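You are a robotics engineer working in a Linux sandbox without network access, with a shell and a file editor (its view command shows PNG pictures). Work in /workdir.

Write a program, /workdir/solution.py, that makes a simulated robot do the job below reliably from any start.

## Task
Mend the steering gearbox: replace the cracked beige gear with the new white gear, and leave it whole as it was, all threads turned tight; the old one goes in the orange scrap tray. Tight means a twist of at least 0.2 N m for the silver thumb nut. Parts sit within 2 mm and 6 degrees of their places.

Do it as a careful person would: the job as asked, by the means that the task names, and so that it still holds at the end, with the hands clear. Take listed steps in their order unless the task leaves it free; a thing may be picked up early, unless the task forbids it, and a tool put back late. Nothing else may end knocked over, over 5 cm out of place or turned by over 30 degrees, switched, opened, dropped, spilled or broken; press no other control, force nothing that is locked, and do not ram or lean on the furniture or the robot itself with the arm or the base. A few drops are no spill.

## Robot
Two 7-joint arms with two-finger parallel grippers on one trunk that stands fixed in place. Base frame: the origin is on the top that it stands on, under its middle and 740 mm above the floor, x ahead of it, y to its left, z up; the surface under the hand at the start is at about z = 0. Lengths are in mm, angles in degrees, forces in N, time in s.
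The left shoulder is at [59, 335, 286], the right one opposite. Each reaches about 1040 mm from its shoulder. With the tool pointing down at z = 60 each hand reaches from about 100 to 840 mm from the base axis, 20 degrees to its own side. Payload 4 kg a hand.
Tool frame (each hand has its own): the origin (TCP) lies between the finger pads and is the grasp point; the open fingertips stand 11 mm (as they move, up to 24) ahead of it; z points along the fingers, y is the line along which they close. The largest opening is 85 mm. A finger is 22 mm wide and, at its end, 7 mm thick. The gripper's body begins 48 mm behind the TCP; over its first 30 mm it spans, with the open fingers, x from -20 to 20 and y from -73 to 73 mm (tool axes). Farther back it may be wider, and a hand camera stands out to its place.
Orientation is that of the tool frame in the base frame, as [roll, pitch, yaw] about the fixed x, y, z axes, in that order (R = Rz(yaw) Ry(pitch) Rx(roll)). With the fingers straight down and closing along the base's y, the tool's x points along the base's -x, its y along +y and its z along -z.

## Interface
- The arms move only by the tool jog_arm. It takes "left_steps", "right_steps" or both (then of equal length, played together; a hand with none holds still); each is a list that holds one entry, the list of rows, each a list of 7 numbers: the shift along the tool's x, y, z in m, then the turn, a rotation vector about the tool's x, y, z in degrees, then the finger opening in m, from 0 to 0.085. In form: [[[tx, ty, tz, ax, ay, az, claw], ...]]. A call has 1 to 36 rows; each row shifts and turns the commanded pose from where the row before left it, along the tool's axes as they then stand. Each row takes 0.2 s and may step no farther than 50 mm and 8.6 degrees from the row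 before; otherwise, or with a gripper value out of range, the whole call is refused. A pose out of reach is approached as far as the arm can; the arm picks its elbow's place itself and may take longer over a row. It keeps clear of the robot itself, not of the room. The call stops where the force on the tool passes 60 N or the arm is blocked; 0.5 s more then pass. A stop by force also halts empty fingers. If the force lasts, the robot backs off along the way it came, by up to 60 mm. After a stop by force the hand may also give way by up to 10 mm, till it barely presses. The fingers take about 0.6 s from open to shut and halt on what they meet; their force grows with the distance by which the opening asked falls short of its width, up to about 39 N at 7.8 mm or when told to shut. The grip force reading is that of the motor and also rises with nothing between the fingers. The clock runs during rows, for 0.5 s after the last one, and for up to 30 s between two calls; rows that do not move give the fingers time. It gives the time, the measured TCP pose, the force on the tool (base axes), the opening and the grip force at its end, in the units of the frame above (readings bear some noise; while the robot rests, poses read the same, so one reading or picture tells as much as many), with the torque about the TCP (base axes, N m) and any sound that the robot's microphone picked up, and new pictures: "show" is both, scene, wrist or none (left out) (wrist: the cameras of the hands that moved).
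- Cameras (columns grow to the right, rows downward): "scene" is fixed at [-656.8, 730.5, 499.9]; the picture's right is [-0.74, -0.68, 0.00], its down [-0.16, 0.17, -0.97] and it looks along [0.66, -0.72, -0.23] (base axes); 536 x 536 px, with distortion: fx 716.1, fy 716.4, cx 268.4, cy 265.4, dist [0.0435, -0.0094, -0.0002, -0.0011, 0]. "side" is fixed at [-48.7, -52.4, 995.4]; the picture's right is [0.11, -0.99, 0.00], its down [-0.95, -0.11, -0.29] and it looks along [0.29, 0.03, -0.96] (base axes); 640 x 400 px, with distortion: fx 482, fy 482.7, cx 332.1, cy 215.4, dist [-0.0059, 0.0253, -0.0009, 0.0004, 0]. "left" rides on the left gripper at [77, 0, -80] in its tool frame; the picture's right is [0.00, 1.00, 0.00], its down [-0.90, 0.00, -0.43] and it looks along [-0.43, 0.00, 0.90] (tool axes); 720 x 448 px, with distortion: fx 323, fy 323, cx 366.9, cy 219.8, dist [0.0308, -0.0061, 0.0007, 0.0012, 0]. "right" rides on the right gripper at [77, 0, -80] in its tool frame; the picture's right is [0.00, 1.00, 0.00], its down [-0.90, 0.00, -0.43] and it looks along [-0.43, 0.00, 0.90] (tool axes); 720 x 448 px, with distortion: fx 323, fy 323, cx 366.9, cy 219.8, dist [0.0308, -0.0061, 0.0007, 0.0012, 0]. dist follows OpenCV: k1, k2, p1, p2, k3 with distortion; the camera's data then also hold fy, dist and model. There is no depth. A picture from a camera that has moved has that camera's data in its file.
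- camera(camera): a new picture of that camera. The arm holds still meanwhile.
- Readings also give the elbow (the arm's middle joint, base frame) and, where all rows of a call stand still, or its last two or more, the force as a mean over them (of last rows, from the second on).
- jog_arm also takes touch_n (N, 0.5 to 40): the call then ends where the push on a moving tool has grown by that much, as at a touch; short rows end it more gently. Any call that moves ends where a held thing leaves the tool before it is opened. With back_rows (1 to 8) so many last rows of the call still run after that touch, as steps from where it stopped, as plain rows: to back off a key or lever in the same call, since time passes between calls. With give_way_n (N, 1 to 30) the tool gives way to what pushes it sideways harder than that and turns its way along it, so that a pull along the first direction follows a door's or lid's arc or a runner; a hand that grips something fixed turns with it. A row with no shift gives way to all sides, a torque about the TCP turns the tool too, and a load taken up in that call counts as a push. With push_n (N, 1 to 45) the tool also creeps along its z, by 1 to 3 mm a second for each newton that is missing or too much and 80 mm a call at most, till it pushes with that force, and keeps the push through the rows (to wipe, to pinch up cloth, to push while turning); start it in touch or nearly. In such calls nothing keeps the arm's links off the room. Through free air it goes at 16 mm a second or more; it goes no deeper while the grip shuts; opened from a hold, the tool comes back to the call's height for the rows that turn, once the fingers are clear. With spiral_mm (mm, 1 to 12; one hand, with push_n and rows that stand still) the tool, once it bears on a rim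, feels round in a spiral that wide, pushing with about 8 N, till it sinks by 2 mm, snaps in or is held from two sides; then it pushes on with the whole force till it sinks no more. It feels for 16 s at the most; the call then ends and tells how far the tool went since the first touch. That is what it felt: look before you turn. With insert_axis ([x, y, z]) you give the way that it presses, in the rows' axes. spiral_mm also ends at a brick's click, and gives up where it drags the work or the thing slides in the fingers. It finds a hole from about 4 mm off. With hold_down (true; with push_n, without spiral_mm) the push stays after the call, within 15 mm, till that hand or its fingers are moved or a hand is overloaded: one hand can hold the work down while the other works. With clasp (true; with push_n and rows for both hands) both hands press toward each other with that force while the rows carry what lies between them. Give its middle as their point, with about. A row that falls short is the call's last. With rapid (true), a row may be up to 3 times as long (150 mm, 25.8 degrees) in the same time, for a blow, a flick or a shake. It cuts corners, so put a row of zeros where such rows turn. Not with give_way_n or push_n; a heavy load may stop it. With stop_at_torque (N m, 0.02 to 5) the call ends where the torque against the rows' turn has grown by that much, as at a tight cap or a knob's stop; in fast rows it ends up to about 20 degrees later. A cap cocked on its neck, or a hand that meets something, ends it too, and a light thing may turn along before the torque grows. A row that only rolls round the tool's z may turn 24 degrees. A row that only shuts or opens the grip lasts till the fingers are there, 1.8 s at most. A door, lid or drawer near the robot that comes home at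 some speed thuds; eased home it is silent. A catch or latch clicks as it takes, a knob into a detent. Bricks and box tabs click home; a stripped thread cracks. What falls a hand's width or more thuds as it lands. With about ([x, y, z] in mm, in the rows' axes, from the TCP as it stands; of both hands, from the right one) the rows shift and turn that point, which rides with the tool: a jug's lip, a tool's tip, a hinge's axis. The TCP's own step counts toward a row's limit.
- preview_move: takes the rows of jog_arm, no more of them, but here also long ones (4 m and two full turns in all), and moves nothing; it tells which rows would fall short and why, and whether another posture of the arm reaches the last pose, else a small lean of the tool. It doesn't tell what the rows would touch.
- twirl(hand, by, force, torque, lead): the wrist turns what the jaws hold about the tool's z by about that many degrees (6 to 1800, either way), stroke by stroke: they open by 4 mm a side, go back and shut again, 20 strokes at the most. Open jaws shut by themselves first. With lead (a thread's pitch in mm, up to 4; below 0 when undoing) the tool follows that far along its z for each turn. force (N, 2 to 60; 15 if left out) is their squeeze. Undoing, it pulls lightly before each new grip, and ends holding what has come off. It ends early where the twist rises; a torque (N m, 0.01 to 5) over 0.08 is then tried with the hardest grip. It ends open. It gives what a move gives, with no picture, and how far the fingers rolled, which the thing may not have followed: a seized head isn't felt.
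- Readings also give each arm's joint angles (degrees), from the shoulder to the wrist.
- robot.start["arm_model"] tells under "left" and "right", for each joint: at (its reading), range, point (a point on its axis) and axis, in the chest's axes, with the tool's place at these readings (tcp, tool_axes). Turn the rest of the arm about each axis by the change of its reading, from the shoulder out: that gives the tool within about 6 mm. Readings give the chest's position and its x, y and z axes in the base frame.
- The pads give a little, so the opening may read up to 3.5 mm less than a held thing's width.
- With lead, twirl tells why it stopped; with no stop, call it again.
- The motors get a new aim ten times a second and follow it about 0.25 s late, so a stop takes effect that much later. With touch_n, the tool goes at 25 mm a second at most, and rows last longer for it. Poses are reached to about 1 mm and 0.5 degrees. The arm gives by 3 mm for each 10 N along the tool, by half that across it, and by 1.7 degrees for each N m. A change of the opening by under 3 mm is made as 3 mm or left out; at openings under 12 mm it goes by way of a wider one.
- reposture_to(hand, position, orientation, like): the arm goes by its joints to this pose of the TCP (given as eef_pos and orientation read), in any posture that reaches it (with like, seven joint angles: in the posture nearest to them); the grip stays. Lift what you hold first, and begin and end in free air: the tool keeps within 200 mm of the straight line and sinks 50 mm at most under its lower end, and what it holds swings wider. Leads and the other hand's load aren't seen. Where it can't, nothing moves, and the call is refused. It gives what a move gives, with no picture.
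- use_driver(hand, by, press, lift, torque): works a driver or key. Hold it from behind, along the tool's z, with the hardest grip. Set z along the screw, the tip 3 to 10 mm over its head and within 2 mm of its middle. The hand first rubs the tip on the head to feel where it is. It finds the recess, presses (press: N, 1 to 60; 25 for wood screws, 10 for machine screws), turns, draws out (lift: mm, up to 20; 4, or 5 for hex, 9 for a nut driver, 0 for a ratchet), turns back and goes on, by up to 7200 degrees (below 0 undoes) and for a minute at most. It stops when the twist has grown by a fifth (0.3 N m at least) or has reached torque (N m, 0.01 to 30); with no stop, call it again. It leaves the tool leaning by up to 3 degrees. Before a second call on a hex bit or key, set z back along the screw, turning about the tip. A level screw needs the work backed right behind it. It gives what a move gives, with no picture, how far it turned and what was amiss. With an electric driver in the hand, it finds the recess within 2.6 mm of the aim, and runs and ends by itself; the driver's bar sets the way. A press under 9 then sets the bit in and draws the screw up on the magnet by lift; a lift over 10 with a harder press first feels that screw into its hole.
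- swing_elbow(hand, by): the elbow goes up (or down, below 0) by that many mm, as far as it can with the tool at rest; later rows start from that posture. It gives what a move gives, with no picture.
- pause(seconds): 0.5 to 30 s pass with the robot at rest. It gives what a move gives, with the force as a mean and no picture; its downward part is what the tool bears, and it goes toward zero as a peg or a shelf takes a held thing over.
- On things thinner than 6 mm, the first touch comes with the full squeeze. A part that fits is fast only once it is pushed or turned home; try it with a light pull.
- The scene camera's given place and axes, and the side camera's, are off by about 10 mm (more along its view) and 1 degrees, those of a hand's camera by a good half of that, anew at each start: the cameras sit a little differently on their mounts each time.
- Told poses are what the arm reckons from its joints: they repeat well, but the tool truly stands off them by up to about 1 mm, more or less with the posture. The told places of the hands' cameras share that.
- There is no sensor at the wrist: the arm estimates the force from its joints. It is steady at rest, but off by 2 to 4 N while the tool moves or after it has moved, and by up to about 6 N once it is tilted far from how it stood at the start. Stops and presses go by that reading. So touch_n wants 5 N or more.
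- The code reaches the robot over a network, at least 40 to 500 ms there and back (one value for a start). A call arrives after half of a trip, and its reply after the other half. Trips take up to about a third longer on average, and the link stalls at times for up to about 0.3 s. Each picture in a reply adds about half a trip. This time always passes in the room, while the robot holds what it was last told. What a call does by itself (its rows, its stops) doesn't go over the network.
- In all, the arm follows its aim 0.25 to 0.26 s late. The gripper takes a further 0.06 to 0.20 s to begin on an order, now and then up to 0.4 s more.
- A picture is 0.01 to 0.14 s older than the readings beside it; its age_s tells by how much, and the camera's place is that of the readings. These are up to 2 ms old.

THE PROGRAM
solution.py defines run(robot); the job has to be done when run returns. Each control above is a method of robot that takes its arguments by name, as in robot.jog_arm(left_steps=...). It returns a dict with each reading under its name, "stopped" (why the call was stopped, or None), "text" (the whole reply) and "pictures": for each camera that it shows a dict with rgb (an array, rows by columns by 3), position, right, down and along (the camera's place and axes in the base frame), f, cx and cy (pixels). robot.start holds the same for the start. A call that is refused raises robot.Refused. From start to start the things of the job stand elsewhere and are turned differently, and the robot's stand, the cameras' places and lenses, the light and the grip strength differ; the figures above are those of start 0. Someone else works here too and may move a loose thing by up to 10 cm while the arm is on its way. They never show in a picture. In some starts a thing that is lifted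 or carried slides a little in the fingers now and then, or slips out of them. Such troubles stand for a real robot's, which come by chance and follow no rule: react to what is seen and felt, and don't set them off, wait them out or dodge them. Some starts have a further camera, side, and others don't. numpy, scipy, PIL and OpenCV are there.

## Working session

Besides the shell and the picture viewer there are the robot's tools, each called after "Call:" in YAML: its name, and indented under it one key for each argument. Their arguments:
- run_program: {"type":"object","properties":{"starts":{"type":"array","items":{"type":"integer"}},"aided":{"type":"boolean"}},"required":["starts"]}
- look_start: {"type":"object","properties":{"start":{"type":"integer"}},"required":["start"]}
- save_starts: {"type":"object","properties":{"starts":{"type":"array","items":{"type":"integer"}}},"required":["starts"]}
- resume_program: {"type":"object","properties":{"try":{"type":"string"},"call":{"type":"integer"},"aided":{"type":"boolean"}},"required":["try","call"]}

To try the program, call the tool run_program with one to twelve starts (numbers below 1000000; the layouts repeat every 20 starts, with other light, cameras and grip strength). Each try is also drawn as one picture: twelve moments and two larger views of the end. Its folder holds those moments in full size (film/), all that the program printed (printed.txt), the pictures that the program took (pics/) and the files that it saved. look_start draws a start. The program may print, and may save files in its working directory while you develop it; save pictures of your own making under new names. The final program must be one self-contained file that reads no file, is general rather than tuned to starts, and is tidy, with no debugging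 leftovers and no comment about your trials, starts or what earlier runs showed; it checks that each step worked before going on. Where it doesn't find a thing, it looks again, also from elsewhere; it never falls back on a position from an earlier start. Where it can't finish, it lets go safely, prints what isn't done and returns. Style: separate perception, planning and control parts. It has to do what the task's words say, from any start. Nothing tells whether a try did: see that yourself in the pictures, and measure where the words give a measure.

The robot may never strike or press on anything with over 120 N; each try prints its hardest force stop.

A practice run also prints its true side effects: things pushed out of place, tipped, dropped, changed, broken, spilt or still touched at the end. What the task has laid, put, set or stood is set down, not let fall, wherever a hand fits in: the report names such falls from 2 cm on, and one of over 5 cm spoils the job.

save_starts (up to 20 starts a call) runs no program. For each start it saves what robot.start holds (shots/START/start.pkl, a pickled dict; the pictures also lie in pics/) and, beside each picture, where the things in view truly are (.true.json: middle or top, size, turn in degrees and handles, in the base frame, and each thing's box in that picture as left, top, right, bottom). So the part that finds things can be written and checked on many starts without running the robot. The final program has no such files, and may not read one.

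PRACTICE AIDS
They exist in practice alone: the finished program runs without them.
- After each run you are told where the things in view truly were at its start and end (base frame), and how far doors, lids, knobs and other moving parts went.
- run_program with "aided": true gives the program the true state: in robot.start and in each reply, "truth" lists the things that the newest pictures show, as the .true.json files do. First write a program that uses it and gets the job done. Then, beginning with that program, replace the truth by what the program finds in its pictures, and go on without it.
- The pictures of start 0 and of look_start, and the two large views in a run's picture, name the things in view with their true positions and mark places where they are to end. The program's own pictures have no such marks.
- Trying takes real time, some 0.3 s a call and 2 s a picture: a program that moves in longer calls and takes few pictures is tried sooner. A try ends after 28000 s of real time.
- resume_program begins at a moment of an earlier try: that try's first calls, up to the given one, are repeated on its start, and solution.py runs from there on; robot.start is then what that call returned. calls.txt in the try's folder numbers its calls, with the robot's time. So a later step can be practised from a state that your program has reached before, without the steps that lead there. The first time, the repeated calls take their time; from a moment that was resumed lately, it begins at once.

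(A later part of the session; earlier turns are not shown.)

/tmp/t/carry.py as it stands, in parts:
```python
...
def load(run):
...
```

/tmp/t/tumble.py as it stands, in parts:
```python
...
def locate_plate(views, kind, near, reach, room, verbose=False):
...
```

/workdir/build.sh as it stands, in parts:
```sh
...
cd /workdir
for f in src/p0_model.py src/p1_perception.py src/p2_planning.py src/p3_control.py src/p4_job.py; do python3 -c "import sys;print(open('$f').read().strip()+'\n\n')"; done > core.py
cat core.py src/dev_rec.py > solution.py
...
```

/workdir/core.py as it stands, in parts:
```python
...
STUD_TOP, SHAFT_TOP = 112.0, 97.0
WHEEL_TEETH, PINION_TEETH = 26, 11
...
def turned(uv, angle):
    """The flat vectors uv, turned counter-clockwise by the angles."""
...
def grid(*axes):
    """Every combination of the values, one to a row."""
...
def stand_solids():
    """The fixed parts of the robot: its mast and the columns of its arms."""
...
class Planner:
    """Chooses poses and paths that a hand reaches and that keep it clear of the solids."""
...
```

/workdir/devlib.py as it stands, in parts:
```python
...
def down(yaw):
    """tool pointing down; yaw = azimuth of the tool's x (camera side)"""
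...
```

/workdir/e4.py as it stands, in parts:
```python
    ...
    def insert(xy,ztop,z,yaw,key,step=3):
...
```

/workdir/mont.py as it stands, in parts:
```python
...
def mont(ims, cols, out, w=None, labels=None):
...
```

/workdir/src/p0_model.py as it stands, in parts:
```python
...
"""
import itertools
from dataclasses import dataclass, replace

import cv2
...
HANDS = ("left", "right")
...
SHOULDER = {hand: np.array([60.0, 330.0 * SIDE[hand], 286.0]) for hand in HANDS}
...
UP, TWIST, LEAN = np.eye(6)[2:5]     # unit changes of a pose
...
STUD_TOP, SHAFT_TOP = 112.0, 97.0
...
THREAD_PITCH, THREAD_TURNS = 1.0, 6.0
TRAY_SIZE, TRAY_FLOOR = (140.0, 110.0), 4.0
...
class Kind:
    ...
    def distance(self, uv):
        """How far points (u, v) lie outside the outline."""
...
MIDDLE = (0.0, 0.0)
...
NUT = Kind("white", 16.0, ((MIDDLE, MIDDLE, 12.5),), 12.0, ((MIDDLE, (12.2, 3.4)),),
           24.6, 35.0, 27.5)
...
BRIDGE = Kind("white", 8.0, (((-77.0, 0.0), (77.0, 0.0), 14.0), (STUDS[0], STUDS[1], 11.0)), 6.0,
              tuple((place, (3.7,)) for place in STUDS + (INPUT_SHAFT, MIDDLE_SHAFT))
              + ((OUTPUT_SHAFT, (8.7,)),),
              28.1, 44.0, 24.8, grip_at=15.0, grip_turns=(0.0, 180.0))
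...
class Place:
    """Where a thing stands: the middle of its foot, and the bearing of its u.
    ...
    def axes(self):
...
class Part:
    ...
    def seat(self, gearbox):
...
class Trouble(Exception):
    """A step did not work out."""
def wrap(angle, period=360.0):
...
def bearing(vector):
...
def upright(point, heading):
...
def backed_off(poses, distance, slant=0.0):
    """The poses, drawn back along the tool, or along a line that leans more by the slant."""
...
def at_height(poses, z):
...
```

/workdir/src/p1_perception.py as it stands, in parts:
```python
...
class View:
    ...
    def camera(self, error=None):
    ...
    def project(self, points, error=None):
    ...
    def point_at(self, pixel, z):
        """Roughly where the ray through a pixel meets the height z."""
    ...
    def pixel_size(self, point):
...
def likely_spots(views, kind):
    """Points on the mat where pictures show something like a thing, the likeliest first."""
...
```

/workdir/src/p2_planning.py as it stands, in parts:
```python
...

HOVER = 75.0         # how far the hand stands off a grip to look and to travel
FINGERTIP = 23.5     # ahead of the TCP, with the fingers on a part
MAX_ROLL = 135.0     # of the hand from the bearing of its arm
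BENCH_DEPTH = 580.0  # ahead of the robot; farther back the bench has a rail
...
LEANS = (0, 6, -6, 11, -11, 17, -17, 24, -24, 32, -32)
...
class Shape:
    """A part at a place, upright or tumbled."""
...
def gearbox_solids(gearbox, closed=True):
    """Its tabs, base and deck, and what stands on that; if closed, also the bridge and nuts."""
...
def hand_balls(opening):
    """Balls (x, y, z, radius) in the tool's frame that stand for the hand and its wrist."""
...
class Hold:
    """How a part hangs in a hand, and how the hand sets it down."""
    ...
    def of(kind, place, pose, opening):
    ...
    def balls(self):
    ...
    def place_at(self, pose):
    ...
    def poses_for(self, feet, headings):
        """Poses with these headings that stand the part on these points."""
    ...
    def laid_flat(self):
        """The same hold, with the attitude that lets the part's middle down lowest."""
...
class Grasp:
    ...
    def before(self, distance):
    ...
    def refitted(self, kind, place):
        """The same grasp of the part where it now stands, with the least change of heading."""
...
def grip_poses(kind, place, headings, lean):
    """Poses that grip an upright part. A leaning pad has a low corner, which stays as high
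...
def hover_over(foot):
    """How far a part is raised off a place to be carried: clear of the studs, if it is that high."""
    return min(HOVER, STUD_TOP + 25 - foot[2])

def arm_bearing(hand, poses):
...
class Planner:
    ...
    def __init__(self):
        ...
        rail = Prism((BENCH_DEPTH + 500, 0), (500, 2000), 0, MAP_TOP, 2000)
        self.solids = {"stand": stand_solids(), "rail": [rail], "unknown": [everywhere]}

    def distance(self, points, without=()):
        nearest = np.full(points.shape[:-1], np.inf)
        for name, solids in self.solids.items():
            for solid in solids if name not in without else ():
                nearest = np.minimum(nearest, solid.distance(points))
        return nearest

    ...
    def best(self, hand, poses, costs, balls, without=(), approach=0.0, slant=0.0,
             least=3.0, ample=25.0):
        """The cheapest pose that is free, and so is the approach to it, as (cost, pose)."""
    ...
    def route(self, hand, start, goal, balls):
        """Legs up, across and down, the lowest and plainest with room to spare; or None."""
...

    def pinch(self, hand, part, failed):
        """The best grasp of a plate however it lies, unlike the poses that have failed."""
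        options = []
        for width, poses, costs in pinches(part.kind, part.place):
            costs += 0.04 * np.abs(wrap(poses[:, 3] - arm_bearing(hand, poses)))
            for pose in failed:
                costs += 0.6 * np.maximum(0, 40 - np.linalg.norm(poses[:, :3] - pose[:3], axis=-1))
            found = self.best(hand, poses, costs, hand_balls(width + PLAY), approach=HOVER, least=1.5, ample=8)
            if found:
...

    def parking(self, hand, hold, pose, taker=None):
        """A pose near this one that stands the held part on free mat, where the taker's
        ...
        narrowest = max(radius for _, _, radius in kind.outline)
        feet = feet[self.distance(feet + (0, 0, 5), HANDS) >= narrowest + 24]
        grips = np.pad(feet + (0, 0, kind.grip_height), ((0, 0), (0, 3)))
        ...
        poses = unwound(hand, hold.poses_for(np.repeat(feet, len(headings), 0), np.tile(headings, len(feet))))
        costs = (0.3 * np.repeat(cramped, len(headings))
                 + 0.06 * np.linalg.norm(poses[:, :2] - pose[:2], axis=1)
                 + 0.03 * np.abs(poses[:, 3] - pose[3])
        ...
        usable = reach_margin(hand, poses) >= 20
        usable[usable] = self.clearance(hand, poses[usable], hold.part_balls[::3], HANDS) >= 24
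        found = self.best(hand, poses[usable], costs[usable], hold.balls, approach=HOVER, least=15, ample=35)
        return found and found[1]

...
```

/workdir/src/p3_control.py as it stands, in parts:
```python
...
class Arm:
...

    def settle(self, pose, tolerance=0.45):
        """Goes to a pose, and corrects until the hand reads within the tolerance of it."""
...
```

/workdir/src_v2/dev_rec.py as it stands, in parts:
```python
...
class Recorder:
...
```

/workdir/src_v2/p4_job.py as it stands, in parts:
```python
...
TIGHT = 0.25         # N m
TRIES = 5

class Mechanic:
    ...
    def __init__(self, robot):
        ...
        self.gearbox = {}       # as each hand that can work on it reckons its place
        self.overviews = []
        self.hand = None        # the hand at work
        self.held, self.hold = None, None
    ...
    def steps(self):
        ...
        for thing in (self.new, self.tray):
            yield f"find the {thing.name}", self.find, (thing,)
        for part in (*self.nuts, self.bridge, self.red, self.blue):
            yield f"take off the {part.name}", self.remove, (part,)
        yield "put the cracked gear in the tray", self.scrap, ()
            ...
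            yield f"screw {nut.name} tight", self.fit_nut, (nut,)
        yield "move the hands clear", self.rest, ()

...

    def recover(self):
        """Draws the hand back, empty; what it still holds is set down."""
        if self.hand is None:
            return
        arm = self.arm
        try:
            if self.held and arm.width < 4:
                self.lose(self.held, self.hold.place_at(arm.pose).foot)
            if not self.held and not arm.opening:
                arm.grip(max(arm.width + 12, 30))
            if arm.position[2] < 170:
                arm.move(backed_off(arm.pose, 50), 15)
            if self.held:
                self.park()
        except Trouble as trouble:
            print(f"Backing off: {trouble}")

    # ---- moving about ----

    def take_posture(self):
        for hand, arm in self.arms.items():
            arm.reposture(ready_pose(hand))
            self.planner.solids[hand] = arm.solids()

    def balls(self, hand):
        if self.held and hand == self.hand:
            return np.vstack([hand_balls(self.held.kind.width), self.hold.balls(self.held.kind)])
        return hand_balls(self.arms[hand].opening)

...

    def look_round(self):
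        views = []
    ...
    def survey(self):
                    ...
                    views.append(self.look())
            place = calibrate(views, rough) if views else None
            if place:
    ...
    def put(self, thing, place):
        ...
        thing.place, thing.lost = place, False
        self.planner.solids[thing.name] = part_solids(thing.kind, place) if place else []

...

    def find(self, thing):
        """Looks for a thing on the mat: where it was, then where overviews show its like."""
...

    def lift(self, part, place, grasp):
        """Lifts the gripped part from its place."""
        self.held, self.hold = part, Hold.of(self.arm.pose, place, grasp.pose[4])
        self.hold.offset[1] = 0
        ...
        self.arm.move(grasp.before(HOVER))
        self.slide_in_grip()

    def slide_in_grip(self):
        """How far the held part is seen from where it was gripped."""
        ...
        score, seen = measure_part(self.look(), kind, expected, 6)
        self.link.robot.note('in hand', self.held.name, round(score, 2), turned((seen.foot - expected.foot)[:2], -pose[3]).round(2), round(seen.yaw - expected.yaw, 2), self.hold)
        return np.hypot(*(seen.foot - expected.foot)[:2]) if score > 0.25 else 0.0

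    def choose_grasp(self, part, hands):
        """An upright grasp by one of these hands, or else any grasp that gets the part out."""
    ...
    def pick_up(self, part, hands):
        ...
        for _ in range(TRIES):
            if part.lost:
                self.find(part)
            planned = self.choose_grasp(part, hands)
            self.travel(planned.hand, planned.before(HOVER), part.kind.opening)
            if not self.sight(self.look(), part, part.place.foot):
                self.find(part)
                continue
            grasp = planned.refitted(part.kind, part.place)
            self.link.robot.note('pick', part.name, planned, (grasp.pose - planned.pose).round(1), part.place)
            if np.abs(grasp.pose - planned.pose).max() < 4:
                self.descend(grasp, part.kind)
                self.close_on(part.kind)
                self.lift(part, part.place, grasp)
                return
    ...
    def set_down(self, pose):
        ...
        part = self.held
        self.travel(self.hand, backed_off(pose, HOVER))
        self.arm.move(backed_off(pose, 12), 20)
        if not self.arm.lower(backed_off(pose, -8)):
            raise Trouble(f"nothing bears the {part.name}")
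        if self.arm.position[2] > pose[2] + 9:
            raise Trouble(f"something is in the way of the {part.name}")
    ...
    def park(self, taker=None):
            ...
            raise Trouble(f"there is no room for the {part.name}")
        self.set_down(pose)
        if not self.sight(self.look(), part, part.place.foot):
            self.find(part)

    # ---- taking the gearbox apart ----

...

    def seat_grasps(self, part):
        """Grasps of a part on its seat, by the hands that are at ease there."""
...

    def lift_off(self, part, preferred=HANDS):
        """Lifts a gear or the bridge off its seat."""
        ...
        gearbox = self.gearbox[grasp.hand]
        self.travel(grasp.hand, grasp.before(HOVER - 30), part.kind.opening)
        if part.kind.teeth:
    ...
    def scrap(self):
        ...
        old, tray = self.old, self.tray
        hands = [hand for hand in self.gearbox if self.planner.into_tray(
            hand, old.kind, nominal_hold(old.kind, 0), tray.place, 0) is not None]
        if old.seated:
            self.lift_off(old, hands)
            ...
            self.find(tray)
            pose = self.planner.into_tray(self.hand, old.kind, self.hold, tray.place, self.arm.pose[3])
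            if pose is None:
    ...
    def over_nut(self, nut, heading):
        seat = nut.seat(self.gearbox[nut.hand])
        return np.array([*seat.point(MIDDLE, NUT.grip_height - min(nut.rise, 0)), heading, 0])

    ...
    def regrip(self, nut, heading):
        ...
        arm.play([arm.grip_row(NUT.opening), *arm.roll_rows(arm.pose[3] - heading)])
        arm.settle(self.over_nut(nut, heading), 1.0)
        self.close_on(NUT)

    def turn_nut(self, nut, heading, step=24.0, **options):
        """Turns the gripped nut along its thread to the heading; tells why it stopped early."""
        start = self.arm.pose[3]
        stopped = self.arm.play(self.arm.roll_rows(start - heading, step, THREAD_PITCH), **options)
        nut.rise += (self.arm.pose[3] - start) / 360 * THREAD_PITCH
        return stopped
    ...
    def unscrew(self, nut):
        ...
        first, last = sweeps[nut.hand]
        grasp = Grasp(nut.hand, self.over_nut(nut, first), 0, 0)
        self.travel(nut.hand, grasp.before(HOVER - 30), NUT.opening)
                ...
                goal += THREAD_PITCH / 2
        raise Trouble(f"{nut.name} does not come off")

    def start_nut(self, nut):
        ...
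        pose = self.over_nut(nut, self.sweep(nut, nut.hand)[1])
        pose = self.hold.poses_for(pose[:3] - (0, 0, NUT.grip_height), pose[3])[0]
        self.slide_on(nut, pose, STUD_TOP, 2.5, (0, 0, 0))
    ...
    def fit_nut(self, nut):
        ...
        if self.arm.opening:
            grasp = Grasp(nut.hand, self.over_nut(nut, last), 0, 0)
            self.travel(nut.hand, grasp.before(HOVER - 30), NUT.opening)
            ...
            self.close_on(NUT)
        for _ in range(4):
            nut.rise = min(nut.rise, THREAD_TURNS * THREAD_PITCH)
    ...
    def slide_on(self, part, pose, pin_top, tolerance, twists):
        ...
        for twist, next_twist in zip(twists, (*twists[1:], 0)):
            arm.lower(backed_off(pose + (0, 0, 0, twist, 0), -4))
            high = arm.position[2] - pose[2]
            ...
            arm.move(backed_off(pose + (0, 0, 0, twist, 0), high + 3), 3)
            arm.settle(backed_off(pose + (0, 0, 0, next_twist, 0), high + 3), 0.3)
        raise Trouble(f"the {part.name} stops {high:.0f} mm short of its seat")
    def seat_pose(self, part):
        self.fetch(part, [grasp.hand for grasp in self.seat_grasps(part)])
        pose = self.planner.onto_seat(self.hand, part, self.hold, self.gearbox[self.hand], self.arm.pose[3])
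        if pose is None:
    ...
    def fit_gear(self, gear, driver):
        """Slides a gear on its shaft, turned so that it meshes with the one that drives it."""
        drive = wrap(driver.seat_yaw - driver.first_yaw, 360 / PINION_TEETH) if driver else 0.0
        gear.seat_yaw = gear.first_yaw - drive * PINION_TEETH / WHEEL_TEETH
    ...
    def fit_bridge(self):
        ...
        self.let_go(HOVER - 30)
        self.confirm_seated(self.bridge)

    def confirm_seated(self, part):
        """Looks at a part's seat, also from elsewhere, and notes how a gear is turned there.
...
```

```bash
cd /workdir && python3 - <<'EOF'
class F:
    def __init__(s,p): s.p=p; s.s=open(p).read()
    def sub(s,a,b,new):
        assert s.s.count(a)==1,(s.s.count(a),a)
        i=s.s.index(a); j=s.s.index(b,i); s.s=s.s[:i]+new+s.s[j:]
    def rep(s,a,b,n=1):
        assert s.s.count(a)==n,(s.s.count(a),a)
        s.s=s.s.replace(a,b)
    def save(s): open(s.p,'w').write(s.s)
import inspect
open('/tmp/t/ed.py','w').write('''class F:
    def __init__(s,p): s.p='/workdir/src/'+p; s.s=open(s.p).read()
    def sub(s,a,b,new):
        assert s.s.count(a)==1,(s.s.count(a),a)
        i=s.s.index(a); j=s.s.index(b,i); s.s=s.s[:i]+new+s.s[j:]
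    def rep(s,a,b,n=1):
        assert s.s.count(a)==n,(s.s.count(a),a)
        s.s=s.s.replace(a,b)
    def save(s): open(s.p,'w').write(s.s)
''')
f=F('src/p2_planning.py')
f.rep('''HOVER = 75.0         # how far the hand stands off a grip to look and to travel
''','''HOVER = 75.0         # how far the hand stands off a grip to look and to travel
LOW_HOVER = 45.0     # the same, over the gearbox
''')
f.rep('''    """How far a part is raised off a place to be carried: clear of the studs, if it is that high."""
    return min(HOVER, STUD_TOP + 25 - foot[2])''','''    """How far over a place a part is carried: no higher than it takes to clear the studs."""
    return np.clip(STUD_TOP + 25 - foot[2], LOW_HOVER, HOVER)''')
f.rep('''"unknown": [everywhere]}
''','''"unknown": [everywhere]}
        self.failures = []      # points where a move has not worked out

    def shunning(self, poses, reach):
        """Costs for coming near the points where a move has not worked out."""
        return sum(40 * np.maximum(0, 1 - np.linalg.norm(poses[:, :3] - point, axis=-1) / reach)
                   for point in self.failures)
''')
f.rep('''    def pinch(self, hand, part, failed):
        """The best grasp of a plate however it lies, unlike the poses that have failed."""''','''    def pinch(self, hand, part):
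        """The best grasp of a plate, however it lies."""''')
f.rep('''            costs += 0.04 * np.abs(wrap(poses[:, 3] - arm_bearing(hand, poses)))
            for pose in failed:
                costs += 0.6 * np.maximum(0, 40 - np.linalg.norm(poses[:, :3] - pose[:3], axis=-1))
''','''            costs += 0.04 * np.abs(wrap(poses[:, 3] - arm_bearing(hand, poses))) + self.shunning(poses, 50)
''')
f.rep("def parking(self, hand, hold, pose, taker=None):","def parking(self, hand, hold, pose, taker=None, gap=24):")
f.rep(">= narrowest + 24]",">= narrowest + gap]")
f.rep("costs = (0.3 * np.repeat(cramped, len(headings))\n","costs = (0.3 * np.repeat(cramped, len(headings)) + self.shunning(poses, 150)\n")
f.rep('''HANDS) >= 24
        found = self.best(hand, poses[usable], costs[usable], hold.balls, approach=HOVER, least=15, ample=35)
''','''HANDS) >= gap
        found = self.best(hand, poses[usable], costs[usable], hold.balls, approach=HOVER, least=0.6 * gap, ample=35)
        if not found and gap > 12:
            return self.parking(hand, hold, pose, taker, gap / 2)
''')
f.save()

f=F('src/p4_job.py')
f.rep("TRIES = 5","TRIES = 6")
f.rep('''self.find, (thing,)
''','''self.find, (thing,)
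        yield "lay the new gear within reach", self.lay_ready, (self.new,)
''')
f.sub('    def recover(self):','    # ---- moving about','''    def recover(self):
        """Draws the hand back, empty; what it still holds is set down."""
        for _ in range(3 if self.hand else 0):
            arm = self.arm
            try:
                if self.held and arm.width < 4:
                    self.lose(self.held, self.hold.place_at(arm.pose).foot)
                if not self.held and not arm.opening:
                    arm.grip(max(arm.width + 12, 20))
                if arm.position[2] < 160:
                    arm.move(backed_off(arm.pose, 50), 15)
                if self.held:
                    self.park()
                return
            except Trouble as trouble:
                print(f"Backing off: {trouble}")

    def withdraw(self):
        """Moves the hands clear; what no free mat was found for is stood on what is below it."""
        if self.held:
            self.arm.lower(at_height(self.arm.pose, 0))
            self.let_go()
        self.rest()

''')
f.rep('''"move the hands clear", self.rest, ()''','''"move the hands clear", self.withdraw, ()''')
f.rep('''        if self.held and hand == self.hand:
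            return np.vstack([hand_balls(self.held.kind.width), self.hold.balls(self.held.kind)])
        return hand_balls(self.arms[hand].opening)''','''        return self.hold.balls if self.held and hand == self.hand else hand_balls(self.arms[hand].opening)''')
f.rep('''    def look_round(self):''','''    def views_round(self, hand, target, z):
        """Pictures of a point from all round, by one hand."""
        views = []
        for turn, rise, askance in ((-110, 0, 14), (-55, 45, -14), (0, 0, 14), (55, 45, 14), (110, 0, -14)):
            found = self.planner.viewpoint(hand, target, z + rise, self.balls(hand),
                                           bearing(target - SHOULDER[hand]) + turn, 0.3, askance)
            if found:
                self.travel(hand, found[1])
                views.append(self.look())
        return views

    def look_round(self):''')
f.sub('''            views = []
            for turn, z, askance in''','''            place = calibrate''','''            views = self.views_round(hand, rough.point(MIDDLE, NUT_TOP), 215)
''')
f.rep("part_solids(thing.kind, place) if place","[Shape(thing.kind, place)] if place")
f.sub('    def find(self, thing):','    def lift(self, part','''    def sight_tumbled(self, part, near):
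        """Tells whether pictures from all round show a plate near a point, however it lies,
        and notes its place if so."""
        views = self.views_round(self.hand, near + (0, 0, 50), 250)
        others = [name for name in self.planner.solids if name in (part.name, "unknown", *HANDS)]
        score, place = locate_plate(views, part.kind, near, lambda points: self.planner.distance(points, others))
        self.link.robot.note('tumbled', len(views), round(score, 2), place and (place.point(MIDDLE, 4).round(1), place.axes.round(2).tolist()))
        if score > PLAINLY_SEEN:
            self.put(part, place)
        return score > PLAINLY_SEEN

    def find(self, thing):
        """Looks for a thing where it was last, or where overviews show its like; then it
        looks round anew. Gives the picture that shows it on the mat."""
        def spots():
            yield from [thing.place.foot * (1, 1, 0)] if thing.place else likely_spots(self.overviews, thing.kind)[:3]
            if not self.held:
                yield from likely_spots(self.look_round(), thing.kind)[:5]

        for spot in spots():
            for z, turn in ((190, 0), (260, 100), (190, 160)):
                view = self.look_at(spot, z + 2 * thing.kind.radius - 56, turn)
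                if self.sight(view, thing, spot):
                    self.map_unknown()
                    return view
                if view and not turn and thing.kind is BRIDGE and self.sight_tumbled(thing, spot):
                    return None
        raise Trouble(f"the {thing.name} is not to be seen")

    # ---- picking up and setting down ----

    def close_on(self, width, tolerance=1.5):
        self.arm.grip(0)
        if abs(self.arm.width - width) > tolerance:
            raise Trouble(f"the fingers shut to {self.arm.width} mm, not {width}")

    def descend(self, grasp, depth):
        """Brings the open fingers down round a part, feeling their way over that depth."""
        self.arm.settle(grasp.before(depth + 4))
        if self.arm.lower(grasp.pose):
            raise Trouble("the fingers met something on their way down")
        self.arm.settle(grasp.pose)

    def take_hold(self, grasp, kind):
        self.descend(grasp, kind.height + FINGERTIP - kind.grip_height)
        self.close_on(grasp.width)

''')
f.sub('''        self.held, self.hold = part, Hold.of(self.arm.pose, place, grasp.pose[4])''','''        self.slide_in_grip()

    def slide_in''','''        start = np.append(self.arm.pose[:4], grasp.pose[4:])
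        self.held, self.hold = part, Hold.of(part.kind, place, start, grasp.opening)
        self.hold.foot[1] = 0
        self.put(part, None)
        self.arm.follow([start, backed_off(start, 40, grasp.slant)], 6)
        part.seated = False
        self.arm.move(grasp.before(hover_over(place.foot)))
''')
f.rep(", round(seen.yaw - expected.yaw, 2), self.hold)",", round(seen.yaw - expected.yaw, 2))")
f.sub('    def choose_grasp','    # ---- taking the gearbox apart','''    def within_reach(self, grasps):
        """Those of the grasps that their hand has a way to, with the cost of changing hands."""
        return [replace(grasp, cost=grasp.cost + self.switch_cost(grasp.hand)) for grasp in grasps
                if grasp and self.planner.route(grasp.hand, self.arms[grasp.hand].pose, grasp.before(HOVER),
                                                hand_balls(grasp.opening))]

    def choose_grasp(self, part, hands):
        """An upright grasp by one of these hands, or else a leaning one by any; or None."""
        options = []
        for takers, leans, detour in ((hands, [0], 0), (self.gearbox, LEANS, 40)):
            if part.place.tumbled is None and all(cost > detour for cost, _ in options):
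                grasps = (self.planner.grasp(hand, part, part.place, leans, self.arms[hand].pose[3])
                          for hand in takers)
                options += [(grasp.cost + detour, grasp) for grasp in self.within_reach(grasps)]
        return min(options, key=lambda option: option[0], default=(0, None))[1]

    def pick_up(self, part, hands):
        """Picks a part up from where it lies, following it if it has been moved."""
        for _ in range(TRIES):
            if part.lost:
                self.find(part)
            planned = self.choose_grasp(part, hands)
            if not planned:
                return self.salvage(part)
            self.travel(planned.hand, planned.before(HOVER), planned.opening)
            if not self.sight(self.look(), part, part.place.foot):
                self.find(part)
                continue
            grasp = planned.refitted(part.kind, part.place)
            self.link.robot.note('pick', part.name, planned.pose.round(1), planned.slant, round(planned.cost), (grasp.pose - planned.pose).round(1))
            if np.abs(grasp.pose - planned.pose).max() < 4:
                self.take_hold(grasp, part.kind)
                return self.lift(part, part.place, grasp)
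        raise Trouble(f"the {part.name} does not stay where it is seen")

    def salvage(self, part):
        """Pinches a plate that no ordinary grasp gets at, and lifts it straight up."""
        part.lost, takers = True, () if part.kind.is_round else self.gearbox
        grasps = self.within_reach(self.planner.pinch(hand, part) for hand in takers)
        if not grasps:
            raise Trouble(f"no hand can get at the {part.name}")
        grasp = min(grasps, key=lambda grasp: grasp.cost)
        self.link.robot.note('pinch', grasp.hand, grasp.pose.round(1), grasp.width, round(grasp.cost))
        with self.planner.attempt(grasp.pose):
            self.travel(grasp.hand, grasp.before(HOVER), grasp.opening)
            self.descend(grasp, 40)
            self.close_on(grasp.width, 3)
            pose = self.arm.pose
            if self.arm.move(pose + (STUD_TOP + 20) * UP, 5, touch_n=18):
                self.arm.lower(pose)
                raise Trouble(f"the {part.name} is caught on something")
        hold = Hold.of(part.kind, part.place, pose, grasp.opening)
        self.held, self.hold = part, replace(hold, sure=False).laid_flat()
        self.put(part, None)

    def fetch(self, part, hands):
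        """Gets a part upright into one of the hands, by way of free mat if need be."""
        if not hands:
            raise Trouble(f"no hand reaches where the {part.name} is to go")
        for _ in range(TRIES):
            if not self.held:
                self.pick_up(part, hands)
            if self.hand in hands and self.hold.is_plain:
                return
            self.park(hands)
        raise Trouble(f"the {part.name} cannot be gripped upright")

    def lay_ready(self, part):
        """Moves a part to free mat, unless a hand that can fit it gets an upright grip on it."""
        hands = self.seat_hands(part)
        grasp = self.choose_grasp(part, hands)
        if not grasp or grasp.hand not in hands or grasp.pose[4]:
            self.pick_up(part, hands)
            self.park(hands)

    def let_go(self, lift=HOVER):
        """Opens the fingers and draws back; gives the place where the part was left."""
        place = self.hold.place_at(self.arm.pose)
        self.arm.grip(self.hold.opening)
        self.held = None
        self.arm.move(backed_off(self.arm.pose, lift), 20)
        return place

    def set_down(self, pose, floor):
        """Lowers the held part until it stands."""
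        part, slack = self.held, 9 if self.hold.sure else 60
        self.travel(self.hand, backed_off(pose, HOVER))
        self.arm.move(backed_off(pose, slack + 3), 20)
        if not self.arm.lower(backed_off(pose, -slack)):
            raise Trouble(f"nothing bears the {part.name}")
        if self.arm.position[2] > pose[2] + slack:
            raise Trouble(f"something is in the way of the {part.name}")
        place = self.let_go()
        place.foot[2] = floor
        self.put(part, place)

    def park(self, takers=()):
        """Stands the held part on free mat, where one of the takers can pick it up."""
        part = self.held
        taker = self.hand if self.hand in takers else next(iter(takers), None)
        pose = self.planner.parking(self.hand, self.hold, self.arm.pose, taker)
        if pose is None:
            raise Trouble(f"there is no room for the {part.name}")
        with self.planner.attempt(pose):
            self.set_down(pose, 0)
        part.lost = True
        if not self.sight(self.look(), part, part.place.foot):
            self.find(part)

''')
f.sub('''        if self.held:
            self.park()
        if part.lost:''','    def seat_grasps','''        if part.lost:
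            self.find(part)
        if not self.held and part.place.tumbled is not None:
            self.salvage(part)
        if self.held:
            self.park()

''')
f.rep('''    def lift_off(self, part, preferred''','''    def seat_hands(self, part):
        return [grasp.hand for grasp in self.seat_grasps(part)]

    def lift_off(self, part, preferred''')
f.rep("[grasp.hand for grasp in self.seat_grasps(part)])\n        pose","self.seat_hands(part))\n        pose")
f.rep('''        self.descend(grasp, part.kind)
        self.close_on(part.kind)
        self.lift(part, part.seat''','''        self.take_hold(grasp, part.kind)
        self.planner.solids["gearbox"] = gearbox_solids(gearbox, closed=False)
        self.lift(part, part.seat''')
f.s=f.s.replace("HOVER - 30","LOW_HOVER")
f.rep('''        hands = [hand for hand in self.gearbox if self.planner.into_tray(
            hand, old.kind, nominal_hold(old.kind, 0), tray.place, 0) is not None]
''','''        anywhere = Place(np.zeros(3))
        hold = Hold.of(old.kind, anywhere, grip_poses(old.kind, anywhere, [0], 0)[0], old.kind.opening)
        hands = [hand for hand in self.gearbox if self.planner.into_tray(hand, hold, tray.place, 0) is not None]
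''')
f.rep("self.planner.into_tray(self.hand, old.kind, self.hold,","self.planner.into_tray(self.hand, self.hold,")
f.rep('''            self.set_down(pose)
            if not self.is''','''            self.set_down(pose, TRAY_FLOOR)
            if not self.is''')
f.rep("np.array([*seat.point(MIDDLE, NUT.grip_height - min(nut.rise, 0)), heading, 0])","upright(seat.point(MIDDLE, NUT.grip_height - min(nut.rise, 0)), heading)")
f.rep('''        arm.settle(self.over_nut(nut, heading), 1.0)
        self.close_on(NUT)
''','''        arm.settle(self.over_nut(nut, heading), 1.0)
        self.close_on(NUT.width)

    def grip_nut(self, nut, heading):
        grasp = Grasp(nut.hand, self.over_nut(nut, heading), NUT.opening, NUT.width)
        self.travel(nut.hand, grasp.before(LOW_HOVER), NUT.opening)
        self.take_hold(grasp, NUT)
''')
f.sub('''        grasp = Grasp(nut.hand, self.over_nut(nut, first), 0, 0)''','''        raise Trouble(f"{nut.name} does not come off")''','''        self.grip_nut(nut, first)
        goal = (THREAD_TURNS + 0.15) * THREAD_PITCH
        while goal < (THREAD_TURNS + 4) * THREAD_PITCH:
            self.turn_nut(nut, min(last, first + 5 + max(0, goal - nut.rise) * 360 / THREAD_PITCH))
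            if nut.rise >= goal:
                grasp = Grasp(nut.hand, upright(self.arm.position, self.arm.pose[3]), NUT.opening, NUT.width)
                if not self.thread_holds():
                    nut.rise = THREAD_TURNS * THREAD_PITCH
                    return self.lift(nut, Place(self.arm.position - (0, 0, NUT.grip_height)), grasp)
                goal += THREAD_PITCH / 2
            self.regrip(nut, first)
''')
f.rep("pose = self.hold.poses_for(pose[:3] - (0, 0, NUT.grip_height), pose[3])[0]","pose = self.hold.poses_for(pose[:3] - (0, 0, NUT.grip_height), pose[3])[0]")
f.sub('''            grasp = Grasp(nut.hand, self.over_nut(nut, last), 0, 0)''','''        for _ in range(4):''','''            self.grip_nut(nut, last)
''')
f.rep('''        self.travel(self.hand, backed_off(pose, HOVER))
        if self.slide_in_grip() > 2.5:
            raise Trouble(f"the {part.name} has slid in the fingers")
        clear = pin_top - self.hold.place_at(pose).foot[2]
''','''        foot = self.hold.place_at(pose).foot
        self.travel(self.hand, backed_off(pose, hover_over(foot)))
        if self.slide_in_grip() > 2.5:
            raise Trouble(f"the {part.name} has slid in the fingers")
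        clear = pin_top - foot[2]
''')
f.rep("pose + (0, 0, 0, twist, 0)","pose + twist * TWIST",2)
f.rep("pose + (0, 0, 0, next_twist, 0)","pose + next_twist * TWIST")
f.rep('''        self.confirm_seated(self.bridge)
''','''        self.confirm_seated(self.bridge)
        self.planner.solids["gearbox"] = gearbox_solids(self.gearbox[self.hand])
''')
f.save()

f=F('src/p2_planning.py')
f.rep('''    def shunning(self''','''    @contextmanager
    def attempt(self, pose):
        """Notes a pose as a failure if what is done there ends in trouble."""
        self.failures.append(pose[:3])
        yield
        self.failures.pop()

    def shunning(self''')
f.save()
f=F('src/p0_model.py')
f.rep("import itertools\n","import itertools\nfrom contextlib import contextmanager\n")
f.save()
EOF
```

```text
(no output)
```

```bash
cd /tmp/t && python3 - <<'EOF'
from ed import F
f=F('p3_control.py')
f.rep('''    def settle(self, pose''','''    def draw_back(self, distance):
        self.move(backed_off(self.pose, distance), 20)

    def settle(self, pose''')
f.save()
f=F('p4_job.py')
f.rep("arm.move(backed_off(arm.pose, 50), 15)","arm.draw_back(50)")
f.rep("self.arm.move(backed_off(self.arm.pose, LOW_HOVER), 20)","self.arm.draw_back(LOW_HOVER)")
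f.sub('    def let_go(self','    def set_down','''    def let_go(self):
        """Opens the fingers; gives the place where the part is left."""
        place = self.hold.place_at(self.arm.pose)
        self.arm.grip(self.hold.opening)
        self.held = None
        return place

''')
f.rep('''            self.let_go()
        self.rest()''','''            self.let_go()
            self.arm.draw_back(HOVER)
        self.rest()''')
f.rep('''        place = self.let_go()
        place.foot[2] = floor
        self.put(part, place)
''','''        place = self.let_go()
        self.put(part, Place(np.append(place.foot[:2], floor), place.yaw))
        part.lost = True
        self.arm.draw_back(HOVER)
''')
f.rep('''            self.set_down(pose, 0)
        part.lost = True
''','''            self.set_down(pose, 0)
''')
f.sub('''        drive = wrap(''','    def confirm_seated','''        if not gear.seated:
            drive = wrap(driver.seat_yaw - driver.first_yaw, 360 / PINION_TEETH) if driver else 0.0
            gear.seat_yaw = gear.first_yaw - drive * PINION_TEETH / WHEEL_TEETH
            third = 120 / WHEEL_TEETH
            self.slide_on(gear, self.seat_pose(gear), SHAFT_TOP, 2.0, (0, third, -third, 0, third, -third))
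            gear.seated, gear.seat_yaw = True, self.let_go().yaw - self.gearbox[self.hand].yaw
            self.arm.draw_back(LOW_HOVER)
        self.confirm_seated(gear)

    def fit_bridge(self):
        bridge = self.bridge
        if not bridge.seated:
            self.slide_on(bridge, self.seat_pose(bridge), STUD_TOP, 1.5, (0, 0.6, -0.6, 1.2, -1.2))
            self.let_go()
            bridge.seated = True
            self.arm.draw_back(LOW_HOVER)
        self.confirm_seated(bridge)
        self.planner.solids["gearbox"] = gearbox_solids(self.gearbox[self.hand])

''')
f.save()
EOF
cat > /workdir/src/p1b_tumbled.py <<'EOF'
# ======================================================================================
# Perception of a plate that has fallen and lies at any angle
# ======================================================================================

SEARCH_RADIUS, SEARCH_TOP = 240.0, 200.0
PLAINLY_SEEN = 0.3


class Edges:
    """The edges in a picture, by colour more than by brightness."""

    def __init__(self, view):
        self.view = view
        image = 100 * np.log(cv2.GaussianBlur(view.rgb, (0, 0), 0.8) + 25)
        grey = image.mean(-1, keepdims=True)
        self.image = 2.5 * (image - grey) + 0.6 * grey
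        dx, dy = (cv2.Sobel(self.image, cv2.CV_32F, *order) / 8 for order in ((1, 0), (0, 1)))
        edges = ((dx + 1j * dy) ** 2).sum(-1)
        strength = np.sqrt(np.abs(edges)) + 1e-3
        edges /= strength * (strength + 4)
        self.fields = {0: np.dstack([edges.real, edges.imag]).astype(np.float32)}

    def support(self, points, tangents, blur):
        """For a table of points on lines: how well edges follow the lines there, up to 1,
        and how long a piece of them looks."""
        if blur not in self.fields:
            self.fields[blur] = cv2.GaussianBlur(self.fields[0], (0, 0), blur)
        pixels = self.view.project(points)
        x, y = np.moveaxis(self.view.project(points + tangents) - pixels, -1, 0)
        field = cv2.remap(self.fields[blur], pixels.astype(np.float32), None, cv2.INTER_LINEAR)
        length = np.hypot(x, y) + 1e-6
        return (field[..., 0] * (y * y - x * x) - field[..., 1] * 2 * x * y) / length ** 2, length

    def segments(self, near):
        """Rays to the two ends of each long, straight edge near a point."""
        brightness = self.image.mean(-1)
        layers = 1.5 * brightness - 300, 128 + 2 * (self.image[..., 1] - brightness)
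        found = (cv2.createLineSegmentDetector().detect(np.clip(layer, 0, 255).astype(np.uint8))[0]
                 for layer in layers)
        size, middle = self.view.pixel_size(near), self.view.project(near)
        rays = [[self.view.point_at(end, 0) - self.view.camera()[0] for end in ends]
                for lines in found if lines is not None for ends in lines.reshape(-1, 2, 2)
                if np.hypot(*(ends[0] - ends[1])) * size > 25
                and np.hypot(*(ends - middle).T).max() * size < 1.2 * SEARCH_RADIUS]
        return np.reshape(rays, (-1, 2, 3))


def lines_in_space(edges, near, longest):
    """The ends of lines that two pictures may show in common."""
    def cuts(rays, eye, other_rays, other_eye):
        normals = np.cross(other_rays[:, 0], other_rays[:, 1])
        shares = normals @ (other_eye - eye) / (rays @ normals.T + 1e-9)
        return eye + rays[:, None] * np.swapaxes(shares, 1, 2)[..., None]

    lines = []
    for one, other in itertools.combinations([(e.segments(near), e.view.camera()[0]) for e in edges], 2):
        ends = cuts(*one, *other).reshape(-1, 2, 3)
        other_ends = np.swapaxes(cuts(*other, *one), 0, 1).reshape(-1, 2, 3)
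        along = ends[:, 1] - ends[:, 0]
        length = np.linalg.norm(along, axis=-1)
        shares = np.einsum("nek,nk->ne", other_ends - ends[:, :1], along) / length[:, None] ** 2
        overlap = np.ptp(np.clip(shares, 0, 1), axis=1) * length
        inside = ((ends[..., 2] > -5) & (ends[..., 2] < SEARCH_TOP)
                  & (np.linalg.norm((ends - near)[..., :2], axis=-1) < SEARCH_RADIUS))
        lines.append(ends[(overlap > 20) & (length < longest) & inside.all(1)])
    return np.vstack(lines)


def plate_rim(kind, step):
    """Points (u, v) on a plate's outline and holes, the ways out of it there, and which
    of them are on the outline."""
    points, ways = [], []
    for a, b, radius in kind.outline:
        along = np.subtract(b, a)
        spine = np.linspace(a, b, 1 + int(np.hypot(*along) / step))[1:-1]
        fan = np.linspace(-90, 90, 1 + int(np.pi * radius / step))
        for middles, angles in ((spine, 90), (spine, -90), (b, fan), (a, fan + 180)):
            middles, out = np.broadcast_arrays(middles, turned((1, 0), bearing(along) + angles))
            outer = kind.distance(middles + radius * out) > -0.1
            points += list((middles + radius * out)[outer])
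            ways += list(out[outer])
    on_outline = len(points)
    for middle, (radius,) in kind.marks:
        out = turned((1, 0), np.linspace(0, 360, 1 + int(2 * np.pi * radius / step), endpoint=False))
        points += list(middle + radius * out)
        ways += list(-out)
    return np.array(points), np.array(ways), np.arange(len(points)) < on_outline


class PlateSearch:
    """Fits a plate's outline to pictures from several sides, outside of the known solids."""

    def __init__(self, views, kind, near, distance):
        self.edges, self.kind, self.near = [Edges(view) for view in views], kind, near
        self.cell, self.corner = 4.0, np.append(near[:2] - SEARCH_RADIUS, 0)
        spans = [corner + np.arange(0, size, self.cell) for corner, size in
                 zip(self.corner, (2 * SEARCH_RADIUS, 2 * SEARCH_RADIUS, SEARCH_TOP))]
        self.field = distance(grid(*spans)).reshape([len(span) for span in spans])

    def room(self, points):
        cells = np.moveaxis((points - self.corner) / self.cell, -1, 0)
        return ndimage.map_coordinates(self.field, cells, order=1, mode="nearest")

    def scores(self, feet, axes, blur):
        """How well places fit. Edges on the known solids count for nothing, and so does a
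        place that lies in them or under the mat."""
        uv, ways, on_outline = plate_rim(self.kind, 4 + 2 * blur)
        flat, up = np.swapaxes(axes[..., :2], 1, 2), axes[:, None, :, 2]
        middles = feet[:, None] + uv @ flat + up * self.kind.height / 2
        room = self.room(middles)
        sunk = np.maximum(0, 1 - blur - np.minimum(room, middles[..., 2]).min(-1))
        scores = -0.04 * sunk
        some = sunk < 5
        middles, ways, up, counts = middles[some], ways @ flat[some], up[some], np.clip(room[some] / 5, 0, 1)
        for edges in self.edges if some.any() else ():
            sight = edges.view.camera()[0] - middles
            wall_shows = on_outline & ((sight * ways).sum(-1) > 0)
            side = np.where(((sight * up).sum(-1) > 0) != wall_shows, 0.5, -0.5) * self.kind.height
            support, length = edges.support(middles + up * side[..., None], np.cross(up, ways), blur)
            scores[some] += np.average(support * counts, axis=-1, weights=length) / len(self.edges)
        return scores

    def lines(self, longest):
        """The plainest straight edges in space that are not those of the known solids."""
        lines = lines_in_space(self.edges, self.near, longest)
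        lines = lines[np.median(self.room(np.linspace(lines[:, 0], lines[:, 1], 5)), axis=0) > 2.5][:30000]
        along = lines[:, 1] - lines[:, 0]
        length = np.linalg.norm(along, axis=-1)
        along /= length[:, None]
        points = np.linspace(lines[:, 0], lines[:, 1], 12, axis=1)
        support = sum(edges.support(points, along[:, None], 1.0)[0].mean(-1) for edges in self.edges if len(lines))
        chosen = []
        for i in np.argsort(-support * np.minimum(length, 100) ** 0.5):
            apart = np.cross(lines[i] - lines[chosen, :1], along[chosen, None])
            if (np.linalg.norm(apart, axis=-1).max(-1) > 3).all():
                chosen.append(i)
            if len(chosen) == 60:
                break
        return lines[chosen]

    def guesses(self):
        """Places that have a side of the plate's stem along a line, as (score, foot, axes)."""
        start, end, radius = self.kind.outline[0]
        for a, b in self.lines(end[0] - start[0] + 10):
            length = np.linalg.norm(b - a)
            slack = max(0, end[0] - start[0] - length) / 2
            sign, roll, shift, height = grid((1, -1), np.arange(0, 360, 20), np.arange(-slack, slack + 8, 8),
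                                             (0, self.kind.height)).T
            u, level = np.outer(sign, b - a) / length, np.cross(b - a, (0.01, 0.02, 1))
            v = Rotation.from_rotvec(u * roll[:, None], degrees=True).apply(level / np.linalg.norm(level))
            axes = np.stack([u, v, np.cross(u, v)], -1)
            feet = (a + b) / 2 - shift[:, None] * u - radius * v - height[:, None] * axes[..., 2]
            scores = self.scores(feet, axes, 2.5)
            yield from ((scores[i], feet[i], axes[i]) for i in np.argsort(-scores)[:2])

    def refined(self, foot, axes, blur, random):
        for spread in np.geomspace(1.6, 0.5, 6) * blur:
            steps = random.normal(0, spread, (120, 6)) * (random.random((120, 6)) < 0.5)
            steps[0] = 0
            feet = foot + steps[:, :3] @ axes.T
            tried = axes @ Rotation.from_rotvec(steps[:, 3:] / (30, 70, 70)).as_matrix()
            scores = self.scores(feet, tried, blur)
            foot, axes = feet[scores.argmax()], tried[scores.argmax()]
        return scores.max(), foot, axes


def locate_plate(views, kind, near, distance):
    """The likeliest place of a plate near a point, as (score, place); distance tells how far
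    points are from the known solids."""
    if len(views) < 3:
        return 0.0, None
    search, random = PlateSearch(views, kind, near, distance), np.random.default_rng(0)
    fits = list(search.guesses())
    for kept, blur in ((24, 2.5), (8, 1.3), (3, 0.6)):
        fits = [search.refined(foot, axes, blur, random)
                for _, foot, axes in sorted(fits, key=lambda fit: -fit[0])[:kept]]
    if not fits:
        return 0.0, None
    score, foot, axes = max(fits, key=lambda fit: fit[0])
    return score, Place(foot, bearing(axes[:, 0]), axes)
EOF
cd /workdir && sed -i 's#src/p1_perception.py#src/p1_perception.py src/p1b_tumbled.py#' build.sh && ./build.sh && cd /tmp/t && cat > t4.py <<'EOF'
import sys,time,pickle; sys.path.insert(0,'/workdir')
from core import *
from mont import mont
def draw(views,kind,place,out=None):
    uv=plate_rim(kind,3)[0]; ims=[]
    for v in views:
        im=v.rgb[...,::-1].astype(np.uint8).copy(); c=v.project(place.foot).astype(int); im=cv2.resize(im,None,fx=2,fy=2)
        for h,col in ((0,(255,0,255)),(kind.height,(0,255,255))):
            for p in v.project(place.foot+np.insert(uv,2,h,axis=1)@place.axes.T): cv2.circle(im,(int(2*p[0]+1),int(2*p[1]+1)),1,col,-1)
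        im=np.pad(im,((260,260),(260,260),(0,0))); x,y=np.clip(2*c,0,(1440,896)); ims.append(im[y:y+520,x:x+520])
    if out: mont(ims,min(5,len(ims)),out,340)
    return ims
if __name__=='__main__':
    V,foot,yaw=pickle.load(open('v2.pkl','rb'))
    P=Planner(); P.solids={'g':gearbox_solids(Place(foot,yaw),False),'s':stand_solids()}
    for sel in ([0,1,2],[0,1,2,3,4,5],[3,4,5],[1,3,5,7],[0,2,3,4,5]):
        W=[V[i] for i in sel]; t=time.time()
        s,p=locate_plate(W,BRIDGE,np.array([280,230,0.]),P.distance); print(sel,round(s,2),p.point(MIDDLE,4).round(1),round(p.yaw),np.degrees(np.arccos(abs(p.axes[2,2]))).round(),round(time.time()-t,1))
    draw(W,BRIDGE,p,'/workdir/v/a.png')
EOF
python3 t4.py
```

```text
[0, 1, 2] 0.46 [348.6 189.4  62.4] 90 89.0 3.6
[0, 1, 2, 3, 4, 5] 0.5 [362.1 231.8  58.6] 152 75.0 4.9
[3, 4, 5] 0.5 [362.2 231.9  59.3] 152 75.0 3.7
[1, 3, 5, 7] 0.4 [246.6 194.2  42.7] 91 85.0 5.5
[0, 2, 3, 4, 5] 0.35 [248.3 194.9  44.3] 89 88.0 5.6
```

```bash
cd /tmp/t && cat > t5.py <<'EOF'
from t4 import *
V,foot,yaw=pickle.load(open('v2.pkl','rb')); G=Place(foot,yaw)
E=[Edges(v) for v in V]
# support of lines along u over (v,z), and along v over (u,z)
ims=[]
for ax,span,half in ((0,np.arange(-60,60.1,.5),70),(1,np.arange(-125,125.1,.5),30)):
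    g=grid(np.arange(70,-5,-.5),span); t=np.linspace(-half,half,15)
    P=np.zeros((len(g),15,3)); P[...,ax]=t; P[...,1-ax]=g[:,1:]; P[...,2]=g[:,:1]
    P=foot+P@G.axes.T; S=0
    for e in E:
        S=S+np.concatenate([e.support(Q,G.axes[:,ax],0.3)[0].mean(-1) for Q in np.array_split(P,4)])
    S=(S/len(E)).reshape(-1,len(span))
    pk=np.argwhere((S==ndimage.maximum_filter(S,9))&(S>0.3))
    print(ax,[(span[j],70-.5*i,round(float(S[i,j]),2)) for i,j in pk])
    ims.append(cv2.cvtColor(np.clip(S*300,0,255).astype(np.uint8),cv2.COLOR_GRAY2BGR))
cv2.imwrite('/workdir/v/a.png',cv2.resize(np.hstack(ims),None,fx=2,fy=2))
EOF
python3 t5.py | sed 's/np.float64//g'
```

```text
0 [((36.0), (70.0), 0.39), ((48.0), (70.0), 0.32), ((27.5), (65.0), 0.38), ((-27.5), (61.5), 0.36), ((27.0), (61.0), 0.38), ((33.5), (55.0), 0.39), ((51.5), (54.0), 0.32), ((-42.5), (52.5), 0.58), ((41.5), (52.5), 0.61), ((39.0), (34.5), 0.51), ((49.0), (34.5), 0.57), ((-51.0), (29.5), 0.53), ((-41.0), (21.0), 0.4), ((-51.0), (19.5), 0.56), ((51.5), (18.0), 0.63), ((-41.0), (16.0), 0.39), ((42.0), (15.5), 0.5), ((-49.5), (-1.5), 0.37), ((-39.5), (-2.5), 0.33), ((49.5), (-4.5), 0.57)]
1 [((99.0), (55.0), 0.4), ((-89.0), (54.0), 0.47), ((106.0), (12.5), 0.34), ((-125.0), (9.5), 0.31), ((-118.0), (1.5), 0.34), ((105.0), (0.0), 0.41), ((-119.5), (-3.0), 0.34)]
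```

View /workdir/v/a.png

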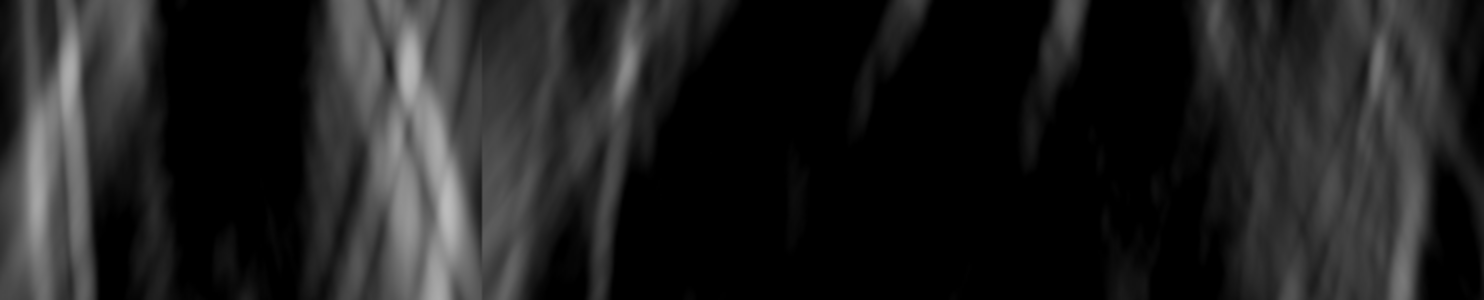

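```bash
cd /tmp/t && cat > t6.py <<'EOF'
from t4 import *
V,foot,yaw=pickle.load(open('v2.pkl','rb')); G=Place(foot,yaw)
ims=[]
for v in [V[i] for i in (0,2,4,6)]:
    k=4; c=v.project(G.point(MIDDLE,30)).astype(int); im=np.clip(v.rgb[...,::-1]*1.7,0,255).astype(np.uint8); im=cv2.resize(im,None,fx=k,fy=k,interpolation=cv2.INTER_CUBIC)
    for (hu,hv),z,col in (((94,42),54,(0,255,255)),((102,50),10,(255,0,255)),((102,50),0,(255,255,0)),((120,12),4,(0,0,255))):
        for su in (-1,1):
            for sv in (-1,1):
                p=v.project(G.point((5+su*hu,sv*hv),z))*k+1.5; cv2.circle(im,tuple(p.round().astype(int)),3,col,-1)
    im=np.pad(im,((400,400),(400,400),(0,0))); x,y=c*k; ims.append(im[y:y+800,x:x+800])
mont(ims,2,'/workdir/v/a.png',640)
EOF
python3 t6.py
```

```text
(no output)
```

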